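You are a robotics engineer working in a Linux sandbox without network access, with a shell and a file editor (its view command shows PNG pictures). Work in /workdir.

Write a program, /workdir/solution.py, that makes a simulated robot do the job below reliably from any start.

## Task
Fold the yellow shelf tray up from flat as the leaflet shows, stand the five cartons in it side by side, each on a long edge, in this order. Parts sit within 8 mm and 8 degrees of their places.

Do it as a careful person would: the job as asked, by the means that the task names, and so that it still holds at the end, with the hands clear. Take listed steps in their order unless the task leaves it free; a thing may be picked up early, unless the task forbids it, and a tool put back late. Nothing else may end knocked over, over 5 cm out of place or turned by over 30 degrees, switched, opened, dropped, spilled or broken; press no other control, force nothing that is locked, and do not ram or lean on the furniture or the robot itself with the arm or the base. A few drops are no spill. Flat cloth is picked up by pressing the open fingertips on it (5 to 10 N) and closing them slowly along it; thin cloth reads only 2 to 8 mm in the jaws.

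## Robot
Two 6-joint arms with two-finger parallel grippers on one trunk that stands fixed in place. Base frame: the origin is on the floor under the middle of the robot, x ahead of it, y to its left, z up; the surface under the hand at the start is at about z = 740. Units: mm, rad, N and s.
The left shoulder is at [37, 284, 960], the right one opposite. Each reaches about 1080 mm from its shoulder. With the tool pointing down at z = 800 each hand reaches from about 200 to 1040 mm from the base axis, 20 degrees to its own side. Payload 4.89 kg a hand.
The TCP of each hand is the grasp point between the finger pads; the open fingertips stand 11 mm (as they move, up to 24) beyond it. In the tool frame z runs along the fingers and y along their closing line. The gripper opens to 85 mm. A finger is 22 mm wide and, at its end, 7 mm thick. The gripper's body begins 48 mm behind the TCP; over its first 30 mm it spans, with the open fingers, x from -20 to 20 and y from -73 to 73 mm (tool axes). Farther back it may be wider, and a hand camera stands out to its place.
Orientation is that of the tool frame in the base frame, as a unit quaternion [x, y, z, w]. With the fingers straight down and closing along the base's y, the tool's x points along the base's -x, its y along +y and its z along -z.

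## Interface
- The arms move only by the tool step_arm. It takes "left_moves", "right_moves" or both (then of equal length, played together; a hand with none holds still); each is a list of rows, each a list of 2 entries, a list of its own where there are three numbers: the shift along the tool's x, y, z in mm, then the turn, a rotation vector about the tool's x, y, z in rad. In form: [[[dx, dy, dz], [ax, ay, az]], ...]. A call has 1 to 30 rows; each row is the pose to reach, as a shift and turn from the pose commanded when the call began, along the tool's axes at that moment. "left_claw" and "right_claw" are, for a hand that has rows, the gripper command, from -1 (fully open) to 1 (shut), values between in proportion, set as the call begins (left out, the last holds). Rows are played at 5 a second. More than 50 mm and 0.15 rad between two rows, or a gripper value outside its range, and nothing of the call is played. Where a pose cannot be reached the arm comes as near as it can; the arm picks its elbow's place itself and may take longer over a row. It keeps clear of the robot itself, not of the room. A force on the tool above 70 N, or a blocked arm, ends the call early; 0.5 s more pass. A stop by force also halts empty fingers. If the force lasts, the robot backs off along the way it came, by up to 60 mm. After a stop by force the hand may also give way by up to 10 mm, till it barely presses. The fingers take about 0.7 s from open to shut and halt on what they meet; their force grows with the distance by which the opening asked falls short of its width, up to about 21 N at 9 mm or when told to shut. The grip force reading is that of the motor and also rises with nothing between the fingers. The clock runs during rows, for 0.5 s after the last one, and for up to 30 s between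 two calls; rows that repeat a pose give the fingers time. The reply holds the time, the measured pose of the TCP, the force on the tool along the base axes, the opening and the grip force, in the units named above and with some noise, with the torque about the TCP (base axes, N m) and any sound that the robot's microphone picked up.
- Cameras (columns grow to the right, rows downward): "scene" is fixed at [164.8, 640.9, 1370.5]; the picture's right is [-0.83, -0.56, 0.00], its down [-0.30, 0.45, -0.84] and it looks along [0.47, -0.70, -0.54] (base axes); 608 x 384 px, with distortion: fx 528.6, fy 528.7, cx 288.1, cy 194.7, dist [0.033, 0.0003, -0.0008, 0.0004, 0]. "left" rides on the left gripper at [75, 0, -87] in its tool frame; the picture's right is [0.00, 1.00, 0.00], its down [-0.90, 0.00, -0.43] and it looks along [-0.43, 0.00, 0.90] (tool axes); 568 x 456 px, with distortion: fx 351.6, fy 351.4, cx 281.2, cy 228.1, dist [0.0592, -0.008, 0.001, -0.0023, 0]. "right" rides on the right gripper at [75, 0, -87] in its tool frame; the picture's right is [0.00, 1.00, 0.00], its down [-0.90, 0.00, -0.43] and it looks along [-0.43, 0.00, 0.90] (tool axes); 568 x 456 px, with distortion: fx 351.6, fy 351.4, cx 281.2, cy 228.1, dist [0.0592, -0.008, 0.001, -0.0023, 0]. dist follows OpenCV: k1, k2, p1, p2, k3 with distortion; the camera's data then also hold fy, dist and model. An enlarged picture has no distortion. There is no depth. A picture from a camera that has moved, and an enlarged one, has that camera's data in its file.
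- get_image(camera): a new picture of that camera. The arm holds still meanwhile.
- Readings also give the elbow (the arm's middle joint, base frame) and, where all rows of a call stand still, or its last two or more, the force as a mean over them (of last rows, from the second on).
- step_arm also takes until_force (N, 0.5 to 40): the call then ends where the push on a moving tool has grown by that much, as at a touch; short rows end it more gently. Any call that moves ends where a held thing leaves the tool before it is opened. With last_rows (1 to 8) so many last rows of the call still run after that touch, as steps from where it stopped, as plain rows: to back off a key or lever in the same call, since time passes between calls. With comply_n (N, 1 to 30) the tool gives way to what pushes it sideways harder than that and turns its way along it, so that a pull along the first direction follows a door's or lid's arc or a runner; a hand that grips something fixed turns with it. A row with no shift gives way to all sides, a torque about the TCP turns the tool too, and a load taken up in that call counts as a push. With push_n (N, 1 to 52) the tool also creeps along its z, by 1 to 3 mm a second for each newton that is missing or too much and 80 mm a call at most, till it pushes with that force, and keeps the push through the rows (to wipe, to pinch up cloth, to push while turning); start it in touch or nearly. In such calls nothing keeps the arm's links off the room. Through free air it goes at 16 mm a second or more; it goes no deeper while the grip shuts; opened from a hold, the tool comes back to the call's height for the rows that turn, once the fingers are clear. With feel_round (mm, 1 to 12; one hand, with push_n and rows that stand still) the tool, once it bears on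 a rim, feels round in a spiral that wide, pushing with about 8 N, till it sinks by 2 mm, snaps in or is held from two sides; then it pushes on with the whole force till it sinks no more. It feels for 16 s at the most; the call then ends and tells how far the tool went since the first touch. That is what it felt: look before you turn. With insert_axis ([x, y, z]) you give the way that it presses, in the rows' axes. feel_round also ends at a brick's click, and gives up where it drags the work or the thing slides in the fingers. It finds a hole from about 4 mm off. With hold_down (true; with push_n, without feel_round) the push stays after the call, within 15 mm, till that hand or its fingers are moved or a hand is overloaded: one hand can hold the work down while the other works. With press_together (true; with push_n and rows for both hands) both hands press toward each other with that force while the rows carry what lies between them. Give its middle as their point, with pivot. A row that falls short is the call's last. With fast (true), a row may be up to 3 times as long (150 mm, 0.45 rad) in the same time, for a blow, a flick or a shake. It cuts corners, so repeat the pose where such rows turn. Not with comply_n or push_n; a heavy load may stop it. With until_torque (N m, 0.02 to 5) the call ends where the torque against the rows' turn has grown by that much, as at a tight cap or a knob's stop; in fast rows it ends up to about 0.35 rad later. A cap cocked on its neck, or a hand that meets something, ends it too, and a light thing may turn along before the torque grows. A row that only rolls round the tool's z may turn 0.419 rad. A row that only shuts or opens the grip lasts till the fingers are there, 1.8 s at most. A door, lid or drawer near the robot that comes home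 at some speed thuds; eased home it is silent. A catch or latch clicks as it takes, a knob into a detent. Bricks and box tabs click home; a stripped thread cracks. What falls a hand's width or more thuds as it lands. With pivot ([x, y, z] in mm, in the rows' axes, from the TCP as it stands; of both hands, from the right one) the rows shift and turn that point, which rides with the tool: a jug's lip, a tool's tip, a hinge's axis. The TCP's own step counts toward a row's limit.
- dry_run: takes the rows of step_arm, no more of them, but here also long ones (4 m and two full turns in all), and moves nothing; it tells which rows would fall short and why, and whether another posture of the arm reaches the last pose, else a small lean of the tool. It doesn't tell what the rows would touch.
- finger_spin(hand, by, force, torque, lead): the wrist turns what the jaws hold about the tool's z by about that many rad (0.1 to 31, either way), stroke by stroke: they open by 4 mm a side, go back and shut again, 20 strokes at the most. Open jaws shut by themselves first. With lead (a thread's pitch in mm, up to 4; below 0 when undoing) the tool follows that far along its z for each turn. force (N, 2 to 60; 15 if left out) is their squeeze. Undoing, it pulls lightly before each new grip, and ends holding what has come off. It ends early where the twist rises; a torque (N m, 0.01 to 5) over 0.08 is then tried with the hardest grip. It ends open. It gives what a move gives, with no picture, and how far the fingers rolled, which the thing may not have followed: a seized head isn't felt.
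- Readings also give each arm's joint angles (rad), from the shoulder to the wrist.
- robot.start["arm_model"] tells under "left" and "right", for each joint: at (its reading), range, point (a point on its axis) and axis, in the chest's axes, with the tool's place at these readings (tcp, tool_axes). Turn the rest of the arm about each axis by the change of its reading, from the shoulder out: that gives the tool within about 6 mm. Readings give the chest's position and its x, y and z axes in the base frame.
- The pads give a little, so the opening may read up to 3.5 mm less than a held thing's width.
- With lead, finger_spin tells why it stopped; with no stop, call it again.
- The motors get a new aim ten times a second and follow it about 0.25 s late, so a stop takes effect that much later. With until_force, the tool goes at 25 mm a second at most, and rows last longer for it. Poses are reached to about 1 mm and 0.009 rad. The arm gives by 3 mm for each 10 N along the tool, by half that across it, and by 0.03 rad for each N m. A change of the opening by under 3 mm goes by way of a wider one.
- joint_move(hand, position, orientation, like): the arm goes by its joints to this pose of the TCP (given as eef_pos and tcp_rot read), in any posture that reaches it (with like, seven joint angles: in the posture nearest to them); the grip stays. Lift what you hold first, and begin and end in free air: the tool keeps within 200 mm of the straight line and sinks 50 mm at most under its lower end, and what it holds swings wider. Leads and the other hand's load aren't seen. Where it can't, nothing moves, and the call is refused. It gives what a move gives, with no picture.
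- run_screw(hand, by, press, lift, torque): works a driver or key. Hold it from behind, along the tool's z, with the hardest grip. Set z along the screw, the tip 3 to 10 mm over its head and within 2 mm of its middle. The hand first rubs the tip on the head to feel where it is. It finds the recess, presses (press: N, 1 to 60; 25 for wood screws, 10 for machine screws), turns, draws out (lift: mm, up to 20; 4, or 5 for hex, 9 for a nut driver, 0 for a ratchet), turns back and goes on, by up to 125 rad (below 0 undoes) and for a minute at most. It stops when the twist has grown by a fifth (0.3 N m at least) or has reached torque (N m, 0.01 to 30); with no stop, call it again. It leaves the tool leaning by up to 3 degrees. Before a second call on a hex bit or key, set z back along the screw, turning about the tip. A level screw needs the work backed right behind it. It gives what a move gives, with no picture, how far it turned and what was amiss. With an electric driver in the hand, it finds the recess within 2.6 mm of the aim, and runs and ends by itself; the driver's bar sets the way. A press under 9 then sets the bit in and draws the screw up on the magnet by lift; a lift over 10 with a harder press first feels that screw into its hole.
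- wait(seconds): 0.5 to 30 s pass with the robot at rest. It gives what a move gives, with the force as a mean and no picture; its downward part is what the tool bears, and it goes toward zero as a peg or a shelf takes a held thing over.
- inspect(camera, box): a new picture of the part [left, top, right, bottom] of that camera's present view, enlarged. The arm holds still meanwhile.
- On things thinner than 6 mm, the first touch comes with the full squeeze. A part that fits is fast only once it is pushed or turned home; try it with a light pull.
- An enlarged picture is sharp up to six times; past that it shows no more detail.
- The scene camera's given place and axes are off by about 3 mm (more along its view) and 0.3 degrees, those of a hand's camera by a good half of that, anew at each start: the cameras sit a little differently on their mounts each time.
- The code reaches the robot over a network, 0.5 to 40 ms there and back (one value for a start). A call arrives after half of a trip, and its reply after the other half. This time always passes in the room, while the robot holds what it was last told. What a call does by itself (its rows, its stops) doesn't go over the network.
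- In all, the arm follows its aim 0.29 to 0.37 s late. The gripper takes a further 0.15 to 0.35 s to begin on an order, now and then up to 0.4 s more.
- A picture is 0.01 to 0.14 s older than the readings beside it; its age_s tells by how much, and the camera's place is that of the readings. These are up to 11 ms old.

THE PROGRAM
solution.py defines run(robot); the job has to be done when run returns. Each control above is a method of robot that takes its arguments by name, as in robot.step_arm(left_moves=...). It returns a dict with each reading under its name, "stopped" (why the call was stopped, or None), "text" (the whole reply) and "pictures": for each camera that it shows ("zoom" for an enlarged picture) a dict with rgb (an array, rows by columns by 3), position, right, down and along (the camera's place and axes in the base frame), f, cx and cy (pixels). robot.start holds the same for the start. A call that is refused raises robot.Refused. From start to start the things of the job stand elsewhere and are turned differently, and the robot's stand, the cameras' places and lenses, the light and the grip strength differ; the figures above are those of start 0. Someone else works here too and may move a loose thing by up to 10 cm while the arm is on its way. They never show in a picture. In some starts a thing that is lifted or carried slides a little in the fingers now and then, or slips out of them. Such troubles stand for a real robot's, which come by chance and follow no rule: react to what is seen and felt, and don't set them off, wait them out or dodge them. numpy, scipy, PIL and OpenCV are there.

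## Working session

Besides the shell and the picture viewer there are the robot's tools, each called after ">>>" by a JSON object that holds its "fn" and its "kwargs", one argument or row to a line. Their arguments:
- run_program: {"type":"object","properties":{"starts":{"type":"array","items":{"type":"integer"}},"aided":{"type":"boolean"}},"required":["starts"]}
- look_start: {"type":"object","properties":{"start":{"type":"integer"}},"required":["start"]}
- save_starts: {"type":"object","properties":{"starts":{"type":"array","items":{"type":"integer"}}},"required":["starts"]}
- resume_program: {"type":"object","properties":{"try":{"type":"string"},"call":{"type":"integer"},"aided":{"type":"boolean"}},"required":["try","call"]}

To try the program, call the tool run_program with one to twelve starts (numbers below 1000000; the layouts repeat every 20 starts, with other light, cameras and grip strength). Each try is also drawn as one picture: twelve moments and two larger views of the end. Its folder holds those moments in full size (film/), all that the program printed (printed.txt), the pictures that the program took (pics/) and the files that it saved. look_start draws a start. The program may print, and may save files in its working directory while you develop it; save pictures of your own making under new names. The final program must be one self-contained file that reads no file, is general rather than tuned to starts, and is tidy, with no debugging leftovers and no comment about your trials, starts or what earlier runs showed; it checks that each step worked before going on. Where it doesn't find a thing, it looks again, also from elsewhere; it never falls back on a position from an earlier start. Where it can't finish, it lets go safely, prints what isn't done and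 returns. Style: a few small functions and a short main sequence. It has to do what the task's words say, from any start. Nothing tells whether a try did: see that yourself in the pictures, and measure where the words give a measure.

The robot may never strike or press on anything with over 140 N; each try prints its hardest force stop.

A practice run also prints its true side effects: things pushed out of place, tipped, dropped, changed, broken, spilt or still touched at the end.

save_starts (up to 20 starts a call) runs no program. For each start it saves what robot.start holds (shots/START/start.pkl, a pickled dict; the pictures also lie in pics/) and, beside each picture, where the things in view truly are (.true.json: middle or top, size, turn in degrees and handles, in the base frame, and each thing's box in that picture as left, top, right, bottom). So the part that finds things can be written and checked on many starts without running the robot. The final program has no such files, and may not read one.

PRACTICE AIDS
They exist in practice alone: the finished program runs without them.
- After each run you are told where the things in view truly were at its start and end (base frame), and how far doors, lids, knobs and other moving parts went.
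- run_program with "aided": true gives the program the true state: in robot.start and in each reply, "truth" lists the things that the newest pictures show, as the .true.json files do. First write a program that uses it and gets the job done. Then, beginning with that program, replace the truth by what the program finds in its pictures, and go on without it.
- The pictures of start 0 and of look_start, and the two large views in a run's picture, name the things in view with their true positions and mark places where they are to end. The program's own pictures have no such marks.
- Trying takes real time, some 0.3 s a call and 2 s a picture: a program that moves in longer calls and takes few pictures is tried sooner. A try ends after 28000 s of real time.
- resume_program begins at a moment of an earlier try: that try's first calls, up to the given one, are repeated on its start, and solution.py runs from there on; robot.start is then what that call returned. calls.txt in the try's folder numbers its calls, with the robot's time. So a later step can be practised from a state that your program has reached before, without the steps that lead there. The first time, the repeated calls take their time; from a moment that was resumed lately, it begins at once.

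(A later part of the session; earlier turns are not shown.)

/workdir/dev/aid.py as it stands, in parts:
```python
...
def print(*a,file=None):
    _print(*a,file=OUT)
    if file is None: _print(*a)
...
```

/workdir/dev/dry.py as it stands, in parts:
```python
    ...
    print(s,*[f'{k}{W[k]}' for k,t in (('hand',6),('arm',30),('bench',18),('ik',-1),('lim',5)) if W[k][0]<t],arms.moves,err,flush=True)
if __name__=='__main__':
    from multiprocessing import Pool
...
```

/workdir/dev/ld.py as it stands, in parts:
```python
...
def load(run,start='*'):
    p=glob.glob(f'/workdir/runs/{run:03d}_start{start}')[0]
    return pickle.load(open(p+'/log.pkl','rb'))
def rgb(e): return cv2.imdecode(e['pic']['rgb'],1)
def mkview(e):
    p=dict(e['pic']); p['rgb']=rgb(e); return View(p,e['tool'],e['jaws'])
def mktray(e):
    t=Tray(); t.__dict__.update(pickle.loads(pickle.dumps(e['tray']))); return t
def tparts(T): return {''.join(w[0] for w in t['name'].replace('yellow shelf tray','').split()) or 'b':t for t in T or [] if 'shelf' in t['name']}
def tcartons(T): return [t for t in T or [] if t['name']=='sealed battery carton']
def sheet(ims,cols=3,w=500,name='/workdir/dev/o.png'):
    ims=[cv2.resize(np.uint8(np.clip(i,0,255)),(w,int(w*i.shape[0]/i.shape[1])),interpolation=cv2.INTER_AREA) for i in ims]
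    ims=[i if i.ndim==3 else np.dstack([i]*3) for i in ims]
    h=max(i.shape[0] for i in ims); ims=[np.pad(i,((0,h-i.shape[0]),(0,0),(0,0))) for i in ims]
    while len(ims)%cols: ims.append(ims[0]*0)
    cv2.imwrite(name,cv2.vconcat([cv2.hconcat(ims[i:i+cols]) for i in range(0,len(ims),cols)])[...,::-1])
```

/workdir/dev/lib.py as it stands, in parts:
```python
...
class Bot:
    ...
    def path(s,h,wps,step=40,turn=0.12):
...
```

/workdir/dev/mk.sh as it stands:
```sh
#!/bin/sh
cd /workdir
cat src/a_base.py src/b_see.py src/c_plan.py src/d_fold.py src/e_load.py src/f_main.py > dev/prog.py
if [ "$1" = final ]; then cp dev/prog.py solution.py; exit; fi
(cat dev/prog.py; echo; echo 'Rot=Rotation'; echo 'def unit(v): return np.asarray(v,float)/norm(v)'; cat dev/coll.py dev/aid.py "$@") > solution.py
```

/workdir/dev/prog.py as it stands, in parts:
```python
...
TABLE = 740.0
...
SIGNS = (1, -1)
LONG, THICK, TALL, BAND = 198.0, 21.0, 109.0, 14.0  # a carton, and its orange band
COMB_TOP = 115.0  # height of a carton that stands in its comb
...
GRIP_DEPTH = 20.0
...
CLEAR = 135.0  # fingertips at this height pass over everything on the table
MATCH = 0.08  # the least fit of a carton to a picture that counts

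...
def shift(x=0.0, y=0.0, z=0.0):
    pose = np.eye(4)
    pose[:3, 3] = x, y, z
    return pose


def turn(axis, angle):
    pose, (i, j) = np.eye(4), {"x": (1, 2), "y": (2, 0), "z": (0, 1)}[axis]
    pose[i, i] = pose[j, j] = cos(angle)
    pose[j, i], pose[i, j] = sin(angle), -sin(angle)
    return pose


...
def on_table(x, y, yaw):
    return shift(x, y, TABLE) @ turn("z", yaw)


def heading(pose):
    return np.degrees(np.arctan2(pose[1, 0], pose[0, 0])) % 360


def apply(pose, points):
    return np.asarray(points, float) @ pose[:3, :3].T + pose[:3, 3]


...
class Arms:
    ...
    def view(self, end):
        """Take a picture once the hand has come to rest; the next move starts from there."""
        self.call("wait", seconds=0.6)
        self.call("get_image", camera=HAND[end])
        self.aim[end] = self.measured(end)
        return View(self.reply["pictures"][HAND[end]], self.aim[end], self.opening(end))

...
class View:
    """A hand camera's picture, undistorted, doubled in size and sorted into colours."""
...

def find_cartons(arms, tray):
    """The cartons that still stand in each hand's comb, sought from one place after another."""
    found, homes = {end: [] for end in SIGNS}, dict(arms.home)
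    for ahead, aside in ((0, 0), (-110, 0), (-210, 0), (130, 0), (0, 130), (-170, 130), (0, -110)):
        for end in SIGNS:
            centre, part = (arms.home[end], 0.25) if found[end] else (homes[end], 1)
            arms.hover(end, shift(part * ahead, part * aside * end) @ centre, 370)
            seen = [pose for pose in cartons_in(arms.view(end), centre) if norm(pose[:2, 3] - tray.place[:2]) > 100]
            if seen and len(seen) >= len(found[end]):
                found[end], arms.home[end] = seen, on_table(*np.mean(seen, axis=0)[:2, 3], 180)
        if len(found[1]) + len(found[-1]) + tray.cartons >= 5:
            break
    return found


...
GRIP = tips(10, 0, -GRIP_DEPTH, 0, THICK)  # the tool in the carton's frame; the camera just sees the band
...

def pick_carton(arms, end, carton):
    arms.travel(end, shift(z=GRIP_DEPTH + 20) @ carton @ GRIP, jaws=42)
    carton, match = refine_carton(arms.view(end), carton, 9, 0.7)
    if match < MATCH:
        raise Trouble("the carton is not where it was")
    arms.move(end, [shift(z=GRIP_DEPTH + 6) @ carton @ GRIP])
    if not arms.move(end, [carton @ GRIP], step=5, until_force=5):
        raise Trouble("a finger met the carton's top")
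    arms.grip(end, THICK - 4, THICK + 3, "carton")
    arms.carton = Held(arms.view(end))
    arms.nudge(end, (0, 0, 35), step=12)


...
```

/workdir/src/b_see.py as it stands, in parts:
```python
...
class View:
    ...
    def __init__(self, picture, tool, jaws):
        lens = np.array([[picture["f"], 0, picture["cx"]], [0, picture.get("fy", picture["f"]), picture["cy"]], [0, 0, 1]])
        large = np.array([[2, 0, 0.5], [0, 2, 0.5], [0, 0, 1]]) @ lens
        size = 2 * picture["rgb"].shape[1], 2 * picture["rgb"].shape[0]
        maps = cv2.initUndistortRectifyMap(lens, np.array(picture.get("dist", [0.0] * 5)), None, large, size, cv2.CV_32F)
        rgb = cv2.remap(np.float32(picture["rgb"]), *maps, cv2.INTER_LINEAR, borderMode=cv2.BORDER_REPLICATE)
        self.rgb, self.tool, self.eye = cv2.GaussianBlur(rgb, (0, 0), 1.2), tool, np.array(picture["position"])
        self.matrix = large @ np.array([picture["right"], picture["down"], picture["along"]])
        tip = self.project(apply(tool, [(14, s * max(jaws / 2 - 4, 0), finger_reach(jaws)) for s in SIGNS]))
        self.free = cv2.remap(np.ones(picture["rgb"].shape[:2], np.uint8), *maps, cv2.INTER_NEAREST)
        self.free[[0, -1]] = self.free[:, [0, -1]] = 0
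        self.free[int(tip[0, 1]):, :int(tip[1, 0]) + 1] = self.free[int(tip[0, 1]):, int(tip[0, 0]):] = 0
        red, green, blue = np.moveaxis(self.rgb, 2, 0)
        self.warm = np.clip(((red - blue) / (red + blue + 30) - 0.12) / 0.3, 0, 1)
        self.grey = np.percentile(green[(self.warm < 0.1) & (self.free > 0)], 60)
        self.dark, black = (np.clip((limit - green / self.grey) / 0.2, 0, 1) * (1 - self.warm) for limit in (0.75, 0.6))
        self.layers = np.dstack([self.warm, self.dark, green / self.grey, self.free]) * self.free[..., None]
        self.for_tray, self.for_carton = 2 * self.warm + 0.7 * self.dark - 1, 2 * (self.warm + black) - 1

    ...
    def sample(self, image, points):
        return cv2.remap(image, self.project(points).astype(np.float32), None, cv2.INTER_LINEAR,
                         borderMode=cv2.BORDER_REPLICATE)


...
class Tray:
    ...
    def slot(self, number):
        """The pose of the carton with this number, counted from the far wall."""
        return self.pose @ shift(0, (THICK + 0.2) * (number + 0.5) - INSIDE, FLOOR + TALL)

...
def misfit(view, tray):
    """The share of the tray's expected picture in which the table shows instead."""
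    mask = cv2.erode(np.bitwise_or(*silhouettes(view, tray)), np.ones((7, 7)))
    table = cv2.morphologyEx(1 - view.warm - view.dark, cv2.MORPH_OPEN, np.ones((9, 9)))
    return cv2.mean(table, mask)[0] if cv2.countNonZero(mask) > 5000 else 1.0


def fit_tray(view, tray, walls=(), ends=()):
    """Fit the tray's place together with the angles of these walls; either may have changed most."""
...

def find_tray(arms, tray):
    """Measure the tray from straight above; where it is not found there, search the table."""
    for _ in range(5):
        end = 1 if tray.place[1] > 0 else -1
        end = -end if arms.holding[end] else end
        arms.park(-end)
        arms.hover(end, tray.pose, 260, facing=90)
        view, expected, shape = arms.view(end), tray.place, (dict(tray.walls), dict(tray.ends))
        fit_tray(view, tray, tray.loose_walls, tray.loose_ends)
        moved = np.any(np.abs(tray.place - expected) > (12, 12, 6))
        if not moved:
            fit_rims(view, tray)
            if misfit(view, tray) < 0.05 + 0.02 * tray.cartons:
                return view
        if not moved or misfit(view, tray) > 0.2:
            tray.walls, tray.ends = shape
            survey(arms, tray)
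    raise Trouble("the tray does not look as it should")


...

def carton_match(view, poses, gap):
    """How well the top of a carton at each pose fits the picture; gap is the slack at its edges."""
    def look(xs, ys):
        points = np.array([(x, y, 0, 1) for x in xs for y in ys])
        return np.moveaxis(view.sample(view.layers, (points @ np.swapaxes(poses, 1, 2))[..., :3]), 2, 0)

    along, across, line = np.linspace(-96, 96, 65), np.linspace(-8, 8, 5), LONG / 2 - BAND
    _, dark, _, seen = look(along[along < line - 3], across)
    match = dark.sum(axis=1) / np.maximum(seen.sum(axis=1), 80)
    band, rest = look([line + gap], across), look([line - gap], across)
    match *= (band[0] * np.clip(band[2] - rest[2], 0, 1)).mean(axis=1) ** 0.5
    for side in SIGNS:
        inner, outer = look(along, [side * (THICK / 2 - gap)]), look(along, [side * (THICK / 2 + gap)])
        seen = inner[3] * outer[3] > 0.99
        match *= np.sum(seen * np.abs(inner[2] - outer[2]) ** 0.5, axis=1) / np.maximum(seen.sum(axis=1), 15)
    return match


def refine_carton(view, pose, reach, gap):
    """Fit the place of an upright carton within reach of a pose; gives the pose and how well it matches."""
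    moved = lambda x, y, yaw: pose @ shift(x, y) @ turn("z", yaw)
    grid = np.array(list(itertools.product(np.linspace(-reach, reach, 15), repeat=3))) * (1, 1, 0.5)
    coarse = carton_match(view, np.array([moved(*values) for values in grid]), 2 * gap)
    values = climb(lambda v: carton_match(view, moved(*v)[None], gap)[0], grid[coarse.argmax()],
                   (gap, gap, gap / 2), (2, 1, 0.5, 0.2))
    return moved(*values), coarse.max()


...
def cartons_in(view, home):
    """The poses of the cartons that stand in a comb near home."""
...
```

View /workdir/dev/o.png

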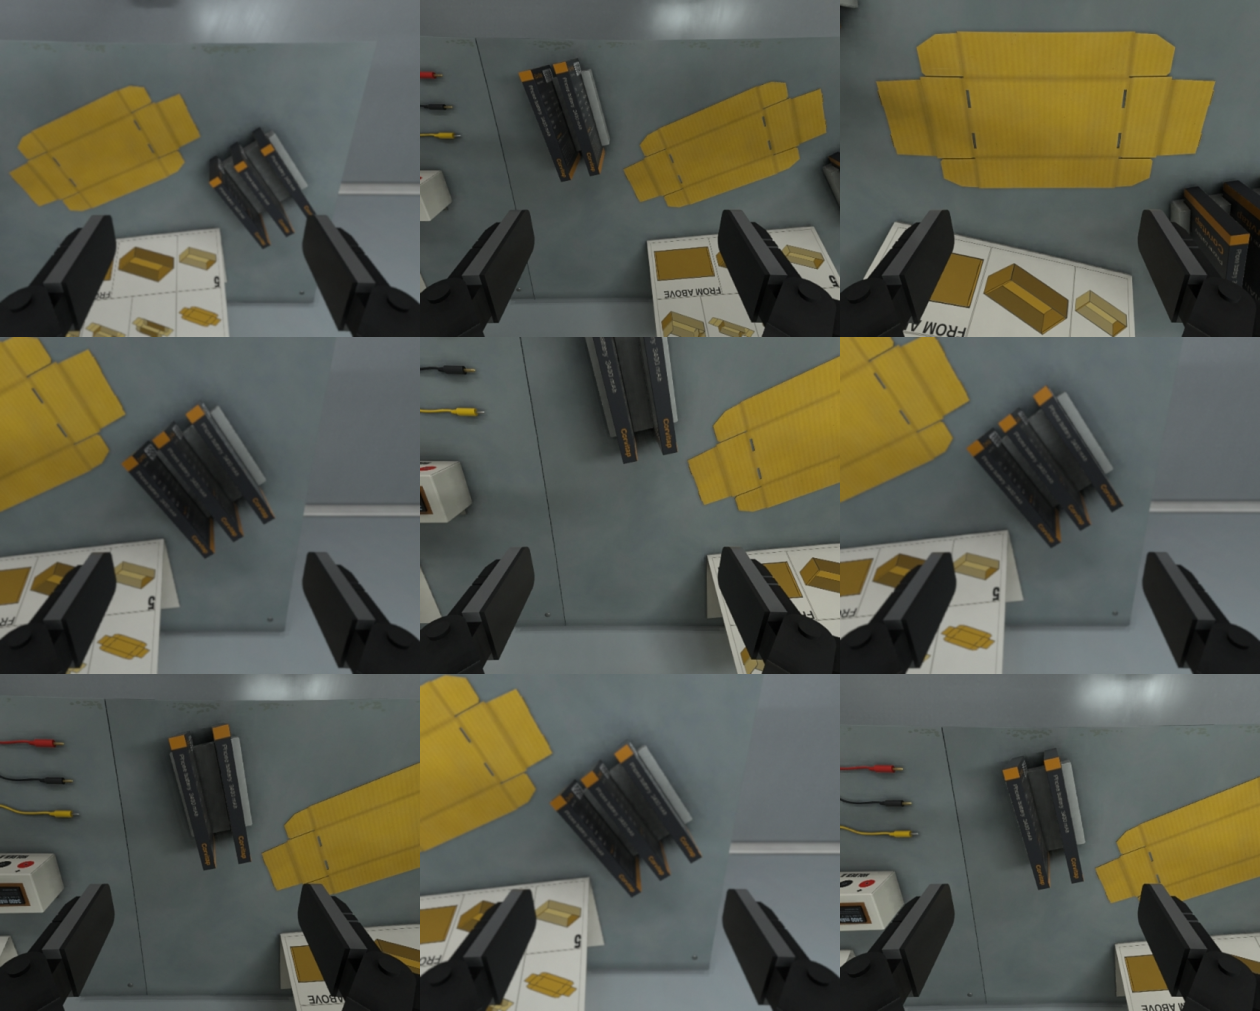

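```bash
cd /workdir/dev; cat > q.py <<'E'
from ld import *
L=load(46,59)
ims=[]
for i in range(3,17):
    e=L[i]; v=mkview(e); out=[]
    home=on_table(620,340*e['end'],180)
    found=cartons_in(v,home)
    for t in tcartons(e['truth']):
        if np.sign(t['centre'][1])!=e['end']: continue
        best=None
        for y in (0,180):
            P=shift(t['centre'][0],t['centre'][1],TABLE+COMB_TOP)@turn('z',t['yaw']+y)
            p,q=refine_carton(v,P,6,1.2)
            if best is None or q>best[1]: best=(p,q,carton_match(v,p[None],2.5)[0])
        p=best[0]
        pts=apply(p,[[(x,y,0) for x in range(-90,78,4) for y in (-4,0,4)]])
        out.append((round(float(best[1]),3),round(float(best[2]),3),round(float(v.sample(v.dark,pts).mean()),2),round(float(v.sample(v.layers,pts)[...,2].mean()),2)))
    print(i,e['end'],len(found),round(float(v.grey)),out)
    if i in (3,5): ims+= [v.rgb[100:700,200:900]*1.8, v.dark[100:700,200:900]*255]
sheet(ims,2,560)
E
python q.py
```

```text
3 1 2 99 [(0.138, 0.14, 0.92, 0.39), (0.055, 0.058, 0.94, 0.37), (0.094, 0.098, 0.94, 0.37)]
4 -1 0 95 [(0.031, 0.02, 0.86, 0.34), (0.025, 0.015, 0.8, 0.35)]
5 1 2 103 [(0.127, 0.123, 0.88, 0.42), (0.068, 0.069, 0.93, 0.38), (0.085, 0.089, 0.94, 0.37)]
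6 -1 2 86 [(0.247, 0.236, 0.82, 0.47), (0.153, 0.151, 0.83, 0.44)]
7 1 2 110 [(0.132, 0.136, 0.92, 0.4), (0.056, 0.058, 0.93, 0.39), (0.088, 0.089, 0.94, 0.38)]
8 -1 2 100 [(0.185, 0.186, 0.83, 0.46), (0.115, 0.114, 0.84, 0.44)]
9 1 1 98 [(0.195, 0.184, 0.79, 0.5), (0.078, 0.08, 0.85, 0.44), (0.07, 0.07, 0.88, 0.4)]
10 -1 2 83 [(0.236, 0.225, 0.82, 0.48), (0.138, 0.137, 0.83, 0.45)]
11 1 2 98 [(0.129, 0.128, 0.84, 0.44), (0.064, 0.065, 0.89, 0.39), (0.104, 0.108, 0.93, 0.36)]
12 -1 2 87 [(0.208, 0.204, 0.8, 0.49), (0.15, 0.137, 0.82, 0.46)]
13 1 2 106 [(0.134, 0.137, 0.91, 0.4), (0.057, 0.058, 0.94, 0.36), (0.102, 0.107, 0.94, 0.37)]
14 -1 2 92 [(0.215, 0.192, 0.82, 0.47), (0.165, 0.154, 0.84, 0.44)]
15 1 1 108 [(0.193, 0.199, 0.82, 0.47), (0.078, 0.079, 0.89, 0.42), (0.075, 0.077, 0.92, 0.38)]
16 -1 2 94 [(0.14, 0.127, 0.82, 0.47), (0.102, 0.102, 0.83, 0.44)]
```

View /workdir/dev/o.png

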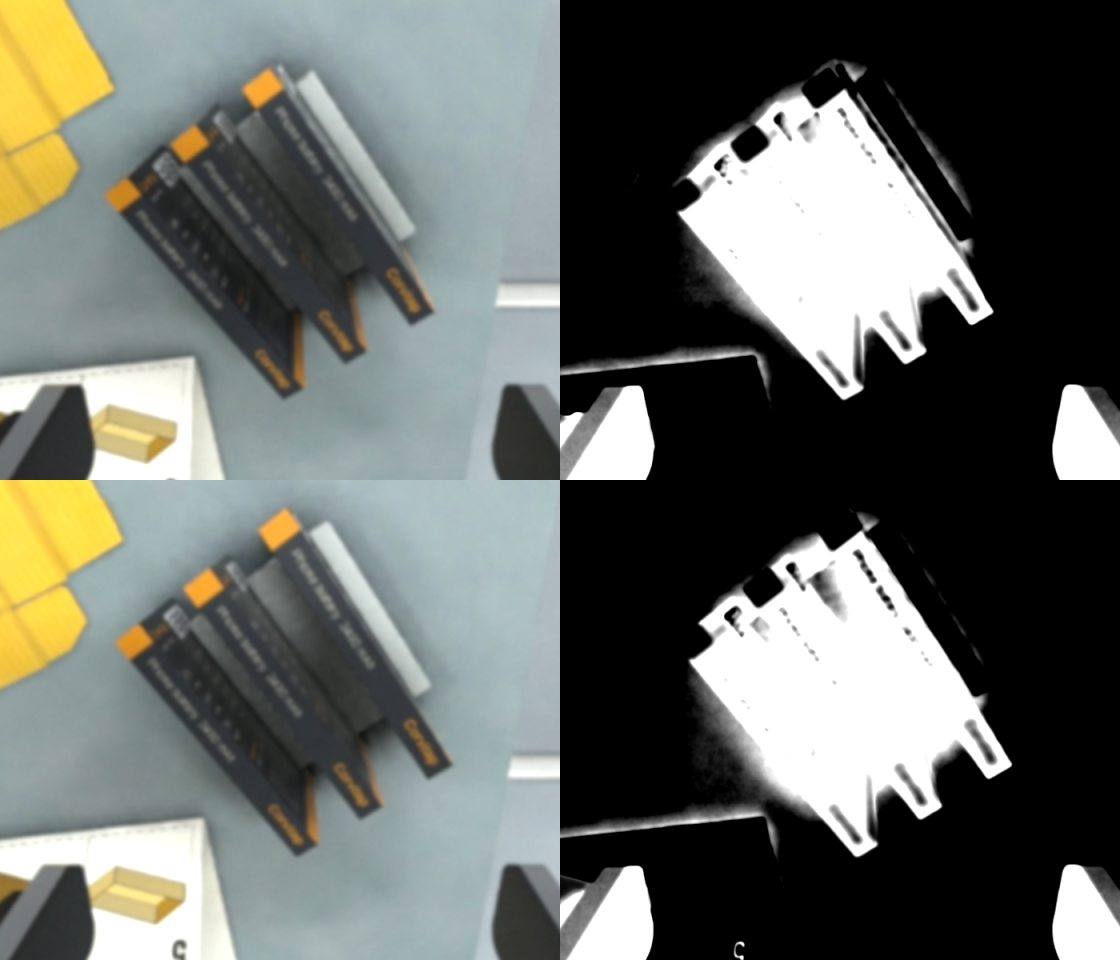

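```bash
cd /workdir/dev; nproc; ls -d ../runs/* | wc -l; cat > q.py <<'E'
import os; os.environ['OMP_NUM_THREADS']='1'
from ld import *
import prog, multiprocessing as mp
cv2.setNumThreads(1)
def one(p):
    try: L=pickle.load(open(p+'/log.pkl','rb'))
    except Exception: return []
    out=[]
    E=[(i,e) for i,e in enumerate(L) if isinstance(e,dict) and e.get('label')=='find_cartons' and e.get('truth') and 'pic' in e]
    for i,e in E[:4]+E[4::3]:
        try: v=mkview(e)
        except Exception: continue
        home=on_table(*e['tool'][:2,3],180)
        prog.MATCH=0.02
        for P in cartons_in(v,home):
            q=refine_carton(v,P,6,1.2)[1]
            T=tcartons(e['truth']); d=min([norm(np.subtract(t['centre'][:2],P[:2,3])) for t in T]+[999])
            t=min(T,key=lambda t:norm(np.subtract(t['centre'][:2],P[:2,3]))) if T else None
            inn=e['tray']['place'] is not None and norm(P[:2,3]-e['tray']['place'][:2])<100
            out.append((p[-11:],i,q,d,(heading(P)-t['yaw']+90)%180-90 if t else 0,inn,P))
    return out
if __name__=='__main__':
    ps=sorted(p for p in glob.glob('/workdir/runs/0*') if int(p.split('/')[-1][:3])>=38)
    R=sum(mp.Pool().map(one,ps,1),[]); pickle.dump(R,open('cand.pkl','wb'))
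    R=[r for r in R if not r[5]]
    good=sorted([r for r in R if r[3]<9 and abs(r[4])<3],key=lambda r:r[2]); bad=sorted([r for r in R if not(r[3]<9 and abs(r[4])<3)],key=lambda r:-r[2])
    print(len(ps),len(good),len(bad),np.percentile([r[2] for r in good],[1,5,10,50]).round(3)*100)
    for r in good[:25]: print('good',r[0],r[1],round(r[2],3),round(r[3],1),round(r[4],1))
    for r in bad[:25]: print('bad',r[0],r[1],round(r[2],3),round(r[3],1),round(r[4],1))
E
time python q.py
```

```text
2
67
28 664 37 [ 6.3  8.3  9.2 14.7]
good 046_start59 61 0.054 2.6 0.5
good 046_start59 3 0.057 2.9 0.3
good 046_start59 13 0.057 2.5 0.2
good 046_start59 7 0.057 2.9 0.3
good 046_start59 67 0.057 2.7 0.2
good 046_start59 83 0.062 1.9 0.4
good 045_start55 4 0.063 8.9 -0.7
good 041_start50 35 0.064 7.0 -0.6
good 039_start63 39 0.065 1.4 -0.4
good 046_start59 5 0.068 2.6 0.5
good 046_start59 23 0.068 2.6 0.4
good 044_start48 4 0.068 0.5 0.1
good 046_start59 99 0.069 2.2 0.3
good 046_start59 45 0.069 2.2 0.3
good 046_start59 77 0.069 2.6 0.3
good 039_start63 49 0.07 0.7 0.0
good 039_start63 59 0.07 0.8 -0.0
good 046_start59 93 0.072 2.3 0.3
good 046_start59 39 0.073 1.9 0.3
good 046_start59 105 0.074 2.4 0.3
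good 045_start52 3 0.074 2.6 0.6
good 044_start52 3 0.075 2.7 0.7
good 046_start59 51 0.076 2.4 0.4
good 046_start59 51 0.076 2.6 0.3
good 046_start59 45 0.076 1.8 0.1
bad 045_start53 32 0.074 14.0 9.8
bad 038_start43 74 0.072 13.3 9.7
bad 038_start43 74 0.071 19.4 -11.2
bad 039_start63 76 0.07 15.6 10.6
bad 039_start63 88 0.069 15.5 10.1
bad 038_start43 40 0.068 12.8 -7.2
bad 039_start63 65 0.067 15.8 10.2
bad 041_start48 4 0.063 12.8 -8.3
bad 041_start50 49 0.062 9.1 1.8
bad 046_start59 29 0.059 10.2 -1.8
bad 039_start63 97 0.051 99.2 54.1
bad 045_start55 64 0.05 10.0 5.8
bad 045_start55 38 0.05 9.5 5.4
bad 046_start54 60 0.05 114.4 -74.9
bad 046_start57 3 0.049 20.1 24.1
bad 046_start58 67 0.048 96.4 65.7
bad 039_start46 3 0.048 21.4 -20.7
bad 046_start58 3 0.047 20.7 25.7
bad 041_start48 13 0.046 173.9 48.6
bad 044_start51 78 0.045 130.2 65.3
bad 044_start48 13 0.043 174.8 49.0
bad 038_start43 80 0.041 39.6 -22.0
bad 045_start52 69 0.04 117.4 89.4
bad 044_start52 69 0.04 117.8 89.8
bad 044_start51 6 0.039 35.5 -22.6
real	6m2.022s
user	10m48.156s
sys	0m31.920s
```

```bash
cd /workdir/dev; cat > q.py <<'E'
import os; os.environ['OMP_NUM_THREADS']='1'
from ld import *
R=[r for r in pickle.load(open('cand.pkl','rb')) if not r[5]]
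ok=lambda r:r[3]<9 and abs(r[4])<3
good=sorted([r for r in R if ok(r)],key=lambda r:r[2]); bad=sorted([r for r in R if not ok(r)],key=lambda r:-r[2])
sel=good[:60]+good[60::12]+bad
E={}
for name in sorted({r[0] for r in sel}):
    L=pickle.load(open('/workdir/runs/'+name+'/log.pkl','rb'))
    for r in sel:
        if r[0]==name: E[name,r[1]]=L[r[1]]
pickle.dump((E,sel),open('sel.pkl','wb')); print(len(E))
x,y=np.meshgrid(np.arange(-110,110,0.5),np.arange(-16,16,0.5))
ims=[]
seen=set()
for r in good[:60]+good[60::12]:
    if r[0] in seen or len(ims)>=21: continue
    seen.add(r[0]); v=mkview(E[r[0],r[1]]); ims.append(v.sample(v.rgb,apply(r[6],np.dstack([x,y,0*x])))*170/v.grey)
for r in bad[:12]:
    v=mkview(E[r[0],r[1]]); ims.append(v.sample(v.rgb,apply(r[6],np.dstack([x,y,0*x])))*170/v.grey)
sheet([np.pad(i,((3,3),(3,3),(0,0)),constant_values=255) for i in ims],3,440)
E
time python q.py
```

```text
116
real	0m7.212s
user	0m4.566s
sys	0m2.925s
```

View /workdir/dev/o.png

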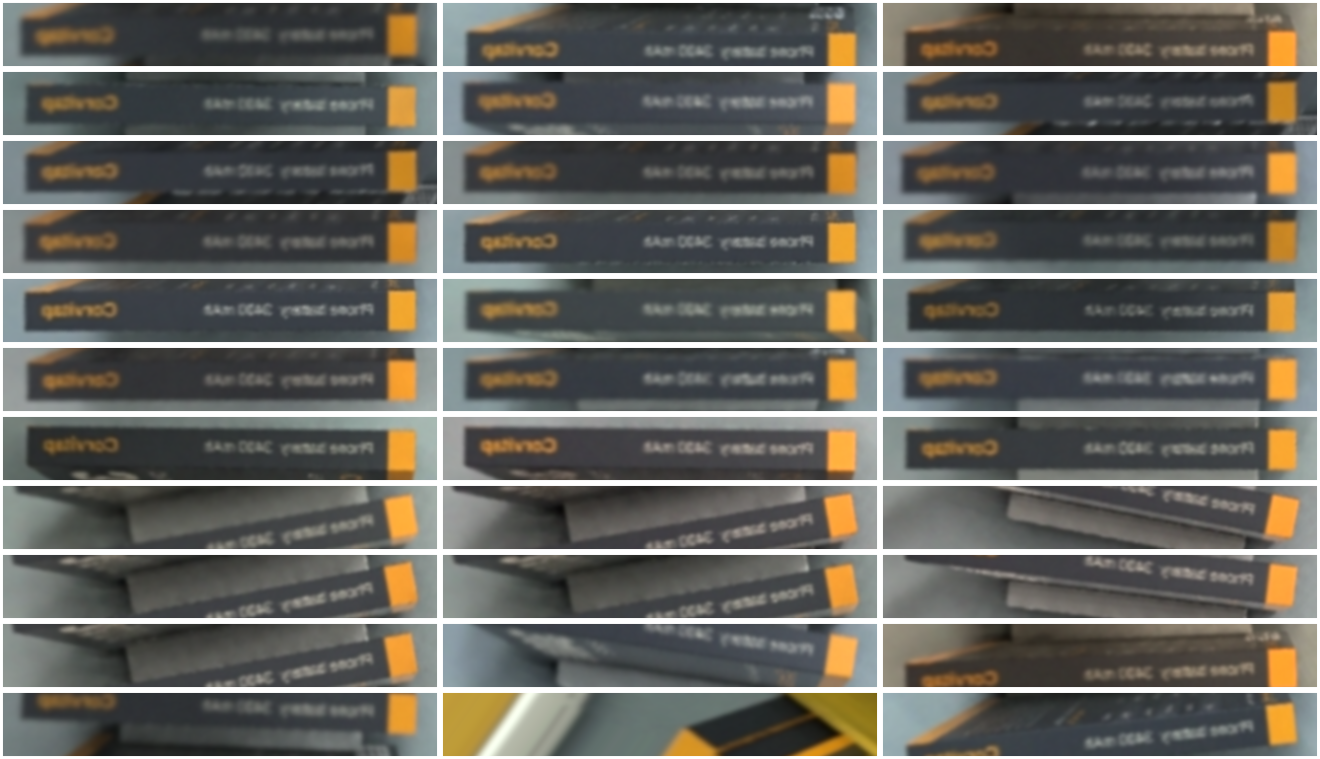

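```bash
cd /workdir; cp dev/prog.py dev/prog_old.py; python - <<'E'
p='src/b_see.py'; s=open(p).read()
old=s[s.index('def carton_match'):s.index('def refine_carton')]
new='''def carton_match(view, poses, gap):
    """How well the band, the line of print and the edges of a carton's top at each pose fit the picture."""
    def look(xs, ys):
        points = np.array([(x, y, 0, 1) for x in xs for y in ys])
        return np.moveaxis(view.sample(view.layers, (points @ np.swapaxes(poses, 1, 2))[..., :3]), 2, 0)

    def mean_seen(values, *looks):
        seen = np.prod([layers[3] for layers in looks], axis=0) > 0.99
        return np.maximum(np.sum(seen * values, axis=1), 0) / np.maximum(seen.sum(axis=1), 15)

    band, rest = (look([LONG / 2 - BAND + way * gap], np.linspace(-8, 8, 5)) for way in SIGNS)
    match = (band[0] * np.clip(band[2] - rest[2], 0, 1)).mean(axis=1) ** 0.5
    middle, left, right = (look(np.r_[-90:-52:2, -7:78:2], [y]) for y in (0, -7, 7))
    ridge = np.clip(middle[2] / (np.maximum(left[2], right[2]) + 0.01) - 1, -0.3, 0.4)
    match *= mean_seen(ridge, middle, left, right) * mean_seen(left[1] + right[1], left, right)
    for side in SIGNS:
        inner, outer = (look(range(-96, 97, 3), [side * (THICK / 2 - way * gap)]) for way in SIGNS)
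        match *= 0.3 + mean_seen(np.abs(inner[2] - outer[2]) ** 0.5, inner, outer)
    return match


'''
s=s.replace(old,new).replace("green / self.grey, self.free])","red / self.grey, self.free])")
open(p,'w').write(s)
E
dev/mk.sh; cd dev; cat > q.py <<'E'
import os; os.environ['OMP_NUM_THREADS']='1'
from ld import *
import prog, multiprocessing as mp
cv2.setNumThreads(1)
E,sel=pickle.load(open('sel.pkl','rb'))
def one(k):
    e=E[k]; v=mkview(e); out=[]; prog.MATCH=0.02
    t0=time.time(); F=cartons_in(v,on_table(*e['tool'][:2,3],180)); dt=time.time()-t0
    for P in F:
        q=refine_carton(v,P,6,1.2)[1]
        T=tcartons(e['truth']); t=min(T,key=lambda t:norm(np.subtract(t['centre'][:2],P[:2,3])))
        inn=norm(P[:2,3]-e['tray']['place'][:2])<100
        out.append((k[0],k[1],q,norm(np.subtract(t['centre'][:2],P[:2,3])),(heading(P)-t['yaw']+90)%180-90,inn,P,dt))
    return out
if __name__=='__main__':
    R=[r for r in sum(mp.Pool().map(one,list(E),1),[]) if not r[5]]
    O=[r for r in pickle.load(open('cand.pkl','rb')) if (r[0],r[1]) in E and not r[5]]
    ok=lambda r:r[3]<9 and abs(r[4])<3
    good=sorted([r for r in R if ok(r)],key=lambda r:r[2]); bad=sorted([r for r in R if not ok(r)],key=lambda r:-r[2])
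    print('old good',sum(map(ok,O)),np.percentile([r[3] for r in O if ok(r)],[50,90,99]),'new',len(good),len(bad),np.percentile([r[3] for r in good],[50,90,99]),np.percentile([r[2] for r in good],[1,5,10,50])*100,'time',np.percentile([r[7] for r in R],[50,100]))
    for r in good[:12]: print('good',r[0],r[1],round(r[2],3),round(r[3],1),round(r[4],1))
    for r in bad[:12]: print('bad',r[0],r[1],round(r[2],3),round(r[3],1),round(r[4],1))
E
time python q.py
```

```text
old good 258 [1.9 3.3 5.7] new 270 0 [1.9 3.3 5.1] [27.  30.7 32.4 43.8] time [1.2 2. ]
good 046_start59 61 0.264 2.6 0.3
good 046_start59 67 0.267 2.6 0.4
good 046_start59 3 0.269 2.9 0.4
good 046_start59 13 0.27 2.6 0.4
good 046_start59 7 0.27 3.1 0.3
good 039_start63 49 0.283 0.7 -0.1
good 039_start63 59 0.285 0.8 -0.1
good 039_start63 39 0.29 1.5 -0.3
good 045_start52 3 0.293 2.5 0.6
good 044_start52 3 0.297 2.7 0.6
good 039_start63 7 0.303 1.6 -0.1
good 039_start63 13 0.305 1.4 -0.1
real	2m3.854s
user	3m54.493s
sys	0m7.859s
```

```bash
cd /workdir; sed -i 's/^MATCH = 0.08 /MATCH = 0.1 /' src/a_base.py; dev/mk.sh; cd dev; cat > q.py <<'E'
import os; os.environ['OMP_NUM_THREADS']='1'
from ld import *
import prog, prog_old, multiprocessing as mp
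cv2.setNumThreads(1)
def one(p):
    L=pickle.load(open(p+'/log.pkl','rb')); out=[]
    for i,e in enumerate(L):
        if e['label']=='pick_carton' and e['truth']:
            guess=e['tool']@inv(GRIP); held=e['jaws']<30
            if not held: guess=shift(z=-GRIP_DEPTH-20)@guess
            t=min(tcartons(e['truth']),key=lambda t:norm(np.subtract(t['centre'][:2],guess[:2,3])))
            pic=dict(e['pic']); pic['rgb']=rgb(e); r=[held]
            for M in (prog_old,prog):
                v=M.View(pic,e['tool'],e['jaws']); P,q=M.refine_carton(v,guess,*((5,0.4) if held else (9,0.7)))
                d=(apply(P,(50,0,0))-np.r_[t['centre'][:2],0])@turn('z',t['yaw'])[:3,:3]
                r+=[q,abs(d[0])-50,d[1],(heading(P)-t['yaw']+90)%180-90]
            out.append(r)
    return out
if __name__=='__main__':
    ps=sorted(p for p in glob.glob('/workdir/runs/0*') if int(p.split('/')[-1][:3])>=41 and os.path.exists(p+'/log.pkl'))
    R=np.array(sum(mp.Pool().map(one,ps,1),[]),float); np.set_printoptions(precision=2)
    for h in (0,1):
        A=R[R[:,0]==h][:,1:]; print(h,len(A)); print(' min',A.min(0)); print(' mean',A.mean(0)); print(' std',A.std(0)); print(' max',A.max(0)); print(' diff',np.abs(A[:,1:4]-A[:,5:]).max(0))
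E
time python q.py; cd ..; grep -n "stand_carton\|back_off" runs/046_start58/trace.txt | awk -F: '{split($2,a," "); if (a[1]>745 && a[1]<810) print $2}' | cut -c1-150; sed -n 22,36p runs/046_start58/dev.txt | cut -c1-150
```

```text
0 65
 min [ 0.2  -2.58 -1.77 -0.53  0.47 -2.58 -1.77 -0.58]
 mean [ 0.3   0.51 -0.15  0.05  0.62  0.52 -0.11 -0.  ]
 std [0.04 1.96 0.97 0.31 0.07 1.92 0.98 0.31]
 max [0.38 4.79 2.17 0.53 0.78 4.65 2.27 0.55]
 diff [0.49 0.54 0.45]
1 65
 min [ 0.08 -2.95 -4.48 -2.47  0.29 -2.95 -4.49 -1.42]
 mean [ 0.26  0.44 -0.26 -0.22  0.56  0.42 -0.16  0.01]
 std [0.05 1.91 1.55 0.59 0.09 1.88 1.67 0.52]
 max [0.39 4.49 3.12 0.85 0.7  4.5  3.58 0.92]
 diff [0.32 2.03 2.74]
750 left travel/sight/sight/stand_carton p=[531.1 317.2 247.2] f=[0.2, 0.5, 0.0] w=20.2 c=4 g=31.7 ow=85.5
754 left travel/sight/sight/stand_carton p=[453.    3.8 247.7] f=[0.1, 0.2, -0.7] w=20.2 c=4 g=31.7 ow=85.5
763 right back_off/withdraw/persist/run p=[ 544.2 -413.7  430.2] f=[-0.1, 0.2, 0.2] w=85.5 c=4 g=0.1 ow=23.5
766 left back_off/withdraw/persist/run p=[543.2 -54.3 232.8] f=[-1.0, -0.1, -1.2] w=20.5 c=4 g=31.8 ow=85.5
784 left travel/sight/sight/stand_carton p=[452.5  -0.1 248.7] f=[1.2, 0.2, -1.1] w=20.5 c=4 g=31.8 ow=85.5
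790 left stand_carton/load_carton/persist/run p=[543.9 -53.5 163.4] f=[-1.0, -0.2, -0.6] w=20.5 c=4 g=32.0 ow=85.5
797 left stand_carton/load_carton/persist/run p=[546.8 -55.9 101.1] f=[-0.5, 1.2, -0.9] w=20.5 c=4 g=32.0 ow=85.5
802 left stand_carton/load_carton/persist p=[558.4 -58.4 100.9] f=[-0.9, 0.3, -0.2] w=20.5 c=4 g=31.9 ow=85.5
803 left stand_carton/load_carton/persist p=[557.1 -58.4 100.9] f=[-1.0, 0.2, -1.1] w=20.5 c=4 g=32.1 ow=85.5
805 left stand_carton/load_carton/persist p=[556.7 -58.3 101.1] f=[-1.7, 0.1, 0.5] w=25.4 c=4 g=0.0 ow=85.5
807 left stand_carton/load_carton/persist/run p=[551.4 -55.1 150. ] f=[0.7, 1.2, 0.4] w=25.5 c=4 g=0.1 ow=85.5
  held [0.7 0.2] slid [ 0.6 -0.5  0.2] pitch -0.1 0.98 true-est [-1.9  0.8 -0.7] tilt 7 vs 7.3
728 tray [559.3 -74.6  72. ] err [-0.7 -0.6  0.4] walls [90 90] ends [ 90 180  90 180] ears [90, 93, 88, 90] clicks 4 | bw=91 fw=90 lfe=90 liw=93 low=
  held [-0.7  0.3] slid [ 1.4 -0.2 -0.3] pitch -0.1 0.98 true-est [-3.4  0.2  2.1] tilt 1 vs 0.2
755 sight 2 moved [ 1.5  4.8 -1. ] err [ 0.8  4.2 -1. ]
FAILED MOVE ['stand_carton', 'load_carton', 'persist', 'run'] [543.0, -55.3, 943.5] [-4.5, 3.3, 38.6] 24.1 goal [542.4 -53.6 921.4] ["left joints allo
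Trouble: a move of the left hand ended early (it fell short).
776 tray [559.8 -74.3  72.1] err [-0.2 -0.3  0.5] walls [90 90] ends [ 90 180  90 180] ears [90, 93, 88, 90] clicks 4 | bw=90 fw=90 lfe=90 liw=93 low=
  held [-0.7  0.3] slid [ 0.2 -0.6 16.2] pitch -1.2 0.96 true-est [-2.9  0.   1.1] tilt 1 vs 1.3
785 sight 2 moved [ 1.5  4.  -0.9] err [ 1.3  3.7 -0.8]
  held [-0.7  0.3] slid [ 0.3 -0.7 16.5] pitch -1.2 0.96 true-est [-2.5 -0.   1. ] tilt 7 vs 6.7
  held [-0.7  0.3] slid [ 0.4 -0.4 16.5] pitch -1.2 0.96 true-est [-2.9 -0.4  1.5] tilt 7 vs 7.3
816 tray [561.5 -74.6  72. ] err [-1.5  0.4  0.9] walls [90 90] ends [ 90 180  90 180] ears [90, 93, 88, 90] clicks 4 | bw=90 fw=90 lfe=90 liw=93 low=
  held [-1.2  1.2] slid [ 1.6 -0.3  0. ] pitch -0.2 0.98 true-est [ 0.2 -1.6  0.2] tilt 1 vs 0.2
841 sight 3 moved [ 1.   2.5 -0.8] err [-0.5  2.9  0.2]
  held [-1.2  1.2] slid [ 1.7 -0.   0.1] pitch -0.0 0.98 true-est [ 0.1 -1.3  0.8] tilt 8 vs 7.3
real	1m15.239s
user	2m5.311s
sys	0m13.139s
```

```bash
cd /workdir/dev; cat > q.py <<'E'
from ld import *
L=load(46,58); ims=[]
for i,e in enumerate(L):
    if 700<e['clock']<800 and e['label'] in('find_tray','sight','stand_carton'):
        b=tparts(e['truth']).get('b'); T=on_table(*e['tray']['place'])
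        print(i,round(e['clock']),e['label'],np.round(e['tray']['place'],1),b and b['centre'],[(apply(inv(T),t['centre']).round(1),t['tilt'],t['yaw']) for t in tcartons(e['truth']) if norm(np.subtract(t['centre'][:2],e['tray']['place'][:2]))<80])
        ims.append(rgb(e))
sheet(ims[:6],3,430)
E
python q.py; cd ..;  grep -n "stand_carton" runs/046_start58/trace.txt | awk -F: '{split($2,a," "); if (a[1]>690 && a[1]<730) print $2}' | cut -c1-150; grep -n "" runs/046_start58/calls.txt | awk '$0 ~ / 75[0-9]\./ || $0 ~ / 76[0-3]\./' | cut -c1-200
```

```text
54 704 stand_carton [557.8 -69.6  71.7] [557.0, -73.0, 741.0] [(array([ -3.2,  -4.5, 122. ]), 6, -108.0), (array([ -3.3, -42.4,  56. ]), 0, -108.0)]
55 712 stand_carton [557.8 -69.6  71.7] [557.0, -73.0, 741.0] [(array([-1.6, -6. , 58. ]), 7, -108.0), (array([ -3.3, -42.4,  56. ]), 0, -108.0)]
56 728 find_tray [557.8 -69.6  71.7] [560.0, -74.0, 741.0] [(array([ -2.6, -19. ,  57. ]), 6, -108.0), (array([ -3.3, -45.6,  56. ]), 0, -108.0)]
61 755 sight [559.3 -74.6  72. ] [560.0, -74.0, 741.0] [(array([  1.6, -16. ,  57. ]), 6, -108.0), (array([  0.8, -42.6,  56. ]), 0, -108.0)]
62 776 find_tray [560.8 -69.8  71. ] [560.0, -74.0, 741.0] [(array([ -3.7, -23.7,  56. ]), 0, -108.0), (array([ -3.2, -43.6,  56. ]), 0, -108.0)]
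63 785 sight [559.8 -74.3  72.1] [560.0, -74.0, 741.0] [(array([  0.5, -23.2,  56. ]), 0, -108.0), (array([  0.6, -43.1,  56. ]), 0, -108.0)]
64 791 stand_carton [561.3 -70.3  71.2] [560.0, -74.0, 741.0] [(array([ -2.1,  16.5, 123. ]), 7, -109.0), (array([ -3.4, -23.1,  56. ]), 0, -108.0), (array([ -3., -43.,  56.]), 0, -108.0)]
65 798 stand_carton [561.3 -70.3  71.2] [560.0, -74.0, 741.0] [(array([-4. , 12.7, 61. ]), 7, -109.0), (array([ -3.4, -23.1,  56. ]), 0, -108.0), (array([ -3., -43.,  56.]), 0, -108.0)]
694 left travel/sight/sight/stand_carton p=[449.7   3.9 248.5] f=[0.5, 0.0, -0.1] w=20.3 c=4 g=31.3 ow=85.5
703 left stand_carton/load_carton/persist/run p=[557.6 -61.6 180.6] f=[0.9, -0.1, -1.2] w=20.3 c=4 g=32.0 ow=85.5
711 left stand_carton/load_carton/persist/run p=[559.5 -60.7 116.8] f=[-0.4, 0.0, -0.6] w=20.3 c=4 g=31.8 ow=85.5
715 left stand_carton/load_carton/persist p=[572.7 -65.3 117. ] f=[-1.3, 0.0, 0.5] w=20.3 c=4 g=32.1 ow=85.5
716 left stand_carton/load_carton/persist p=[571.4 -65.3 116.6] f=[-0.2, -0.7, -0.9] w=20.3 c=4 g=31.8 ow=85.5
718 left stand_carton/load_carton/persist p=[571.3 -65.3 116.7] f=[-0.2, 0.1, 0.3] w=24.3 c=4 g=0.1 ow=85.5
720 left stand_carton/load_carton/persist/run p=[564.9 -62.6 166.2] f=[0.1, 0.5, -0.8] w=24.7 c=4 g=0.1 ow=85.5
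365:365 754.3 s step_arm
366:366 755.4 s wait
367:367 755.5 s get_image
368:368 761.1 s step_arm
369:369 763.4 s step_arm
```

View /workdir/dev/o.png

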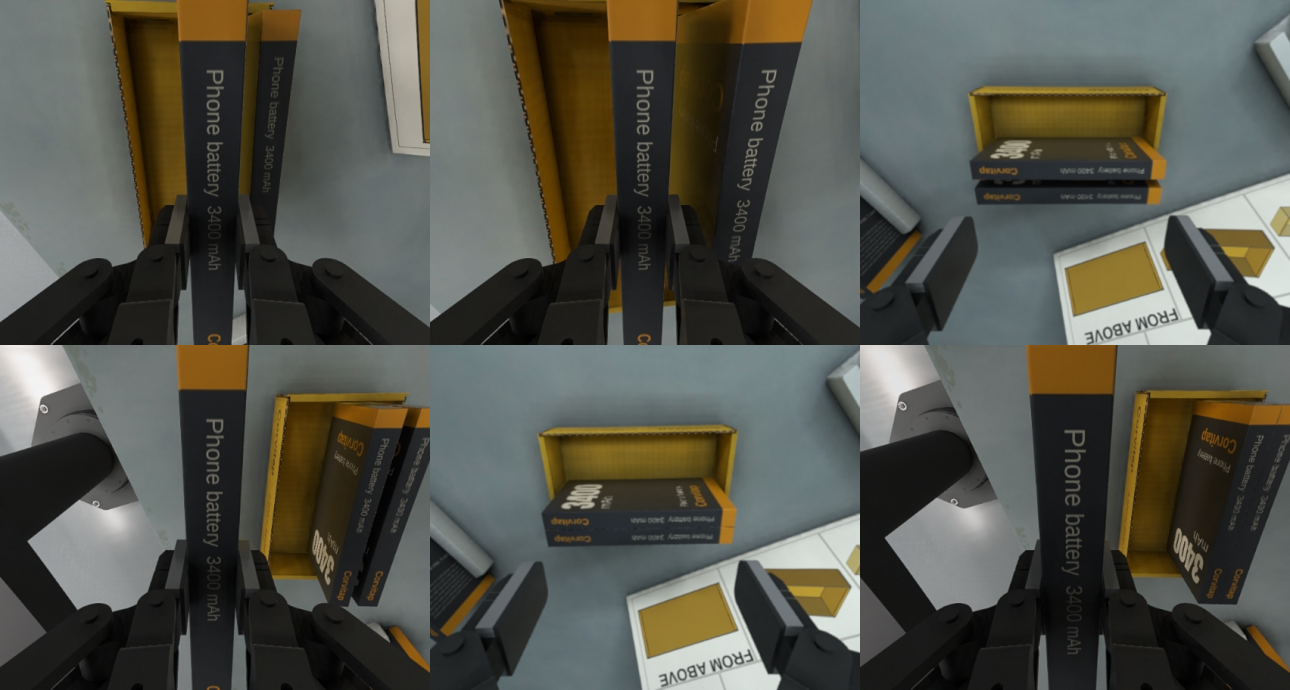

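```bash
cd /workdir/dev; cat > q.py <<'E'
import os; os.environ['OMP_NUM_THREADS']='1'
from ld import *
import multiprocessing as mp
cv2.setNumThreads(1)
def one(p):
    L=pickle.load(open(p+'/log.pkl','rb')); out=[]
    for i,e in enumerate(L):
        if e['label']=='find_tray' and e['tray']['cartons'] and e['truth']:
            v=mkview(e); t=mktray(e); fit_tray(v,t)
            tilt=max([c['tilt'] for c in tcartons(e['truth'])]+[0])
            F=[refine_carton(v,t.slot(n),6,1.2) for n in range(t.cartons)]
            out.append((p[-11:],i,t.cartons,tilt,min(f[1] for f in F),np.array([(inv(t.slot(n))@f[0])[:2,3] for n,f in enumerate(F)]),misfit(v,t)))
    return out
if __name__=='__main__':
    ps=sorted(p for p in glob.glob('/workdir/runs/0*') if int(p.split('/')[-1][:3])>=39 and os.path.exists(p+'/log.pkl'))
    R=sorted(sum(mp.Pool().map(one,ps,1),[]),key=lambda r:r[4]); print(len(R))
    for r in R[:14]: print(r[:4],round(r[4],3),r[5].ravel(),round(r[6],3))
    A=np.vstack([r[5] for r in R if r[3]<3]); print(A.min(0),A.max(0),A.mean(0),A.std(0))
    for n in range(5):
        A=np.array([r[5][n] for r in R if r[3]<3 and r[2]>n]); print(n,A.min(0),A.max(0),A.mean(0))
E
time python q.py
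```

```text
98
('044_start52', 79, 4, 15) 0.006 [-1.1  1.5 -1.1 -1.4 -0.6  0.6 -2.3  7. ] 0.066
('044_start52', 86, 4, 15) 0.008 [ 0.5  1.1  0.3 -2.2  0.5  0.2 -1.7  6.4] 0.071
('044_start52', 85, 4, 15) 0.009 [ 0.4  1.1  0.2 -2.2  0.5 -0.4 -1.7  6.4] 0.068
('044_start52', 84, 4, 15) 0.01 [-0.2  0.9 -0.2 -2.   0.5 -0.  -1.1  6.2] 0.067
('044_start52', 80, 4, 15) 0.01 [-0.6  0.6 -0.6 -0.4  0.  -0.8 -1.7  6. ] 0.066
('044_start52', 83, 4, 15) 0.01 [-0.4  0.6 -0.4 -2.5  0.  -0.6 -1.7  6. ] 0.066
('044_start52', 76, 4, 15) 0.01 [-0.4  0.3 -0.5 -2.8  0.3 -0.6 -1.7  5.4] 0.068
('044_start52', 82, 4, 15) 0.011 [-0.6  0.3 -0.6 -1.6 -0.  -0.8 -1.7  6. ] 0.066
('044_start52', 81, 4, 15) 0.011 [-0.9  0.3 -0.6 -2.8  0.  -1.  -1.   5.8] 0.065
('044_start52', 77, 4, 15) 0.011 [-0.6  0.5 -0.6 -2.5 -0.  -0.2 -1.7  6. ] 0.065
('044_start52', 78, 4, 15) 0.012 [-0.6  0.5 -0.6 -2.5  0.  -0.8 -2.   6. ] 0.063
('046_start58', 56, 2, 6) 0.079 [0.5 0.9 0.9 9.6] 0.039
('046_start54', 79, 4, 0) 0.144 [ 0.9 -0.9  1.5 -0.9  2.9  0.4  0.2 -0.7] 0.023
('044_start49', 82, 5, 0) 0.146 [ 0.9  0.3  1.2 -2.2  0.3 -2.8  1.1 -2.2  0.5  1.1] 0.024
[-2.3 -4.2] [4.9 5.8] [ 0.7 -0.8] [1.1 1.5]
0 [-1.7 -1.7] [4.9 2.2] [0.9 0.4]
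1 [-2.3 -3.4] [2.6 1.7] [ 0.4 -1.5]
2 [-1.5 -3.4] [3.2 1.5] [ 0.8 -1.3]
3 [-2.  -4.2] [1.7 5.8] [ 0.4 -1.1]
4 [-1.5 -2.9] [3.1 1.1] [ 0.5 -1.1]
real	1m21.431s
user	2m30.852s
sys	0m5.377s
```

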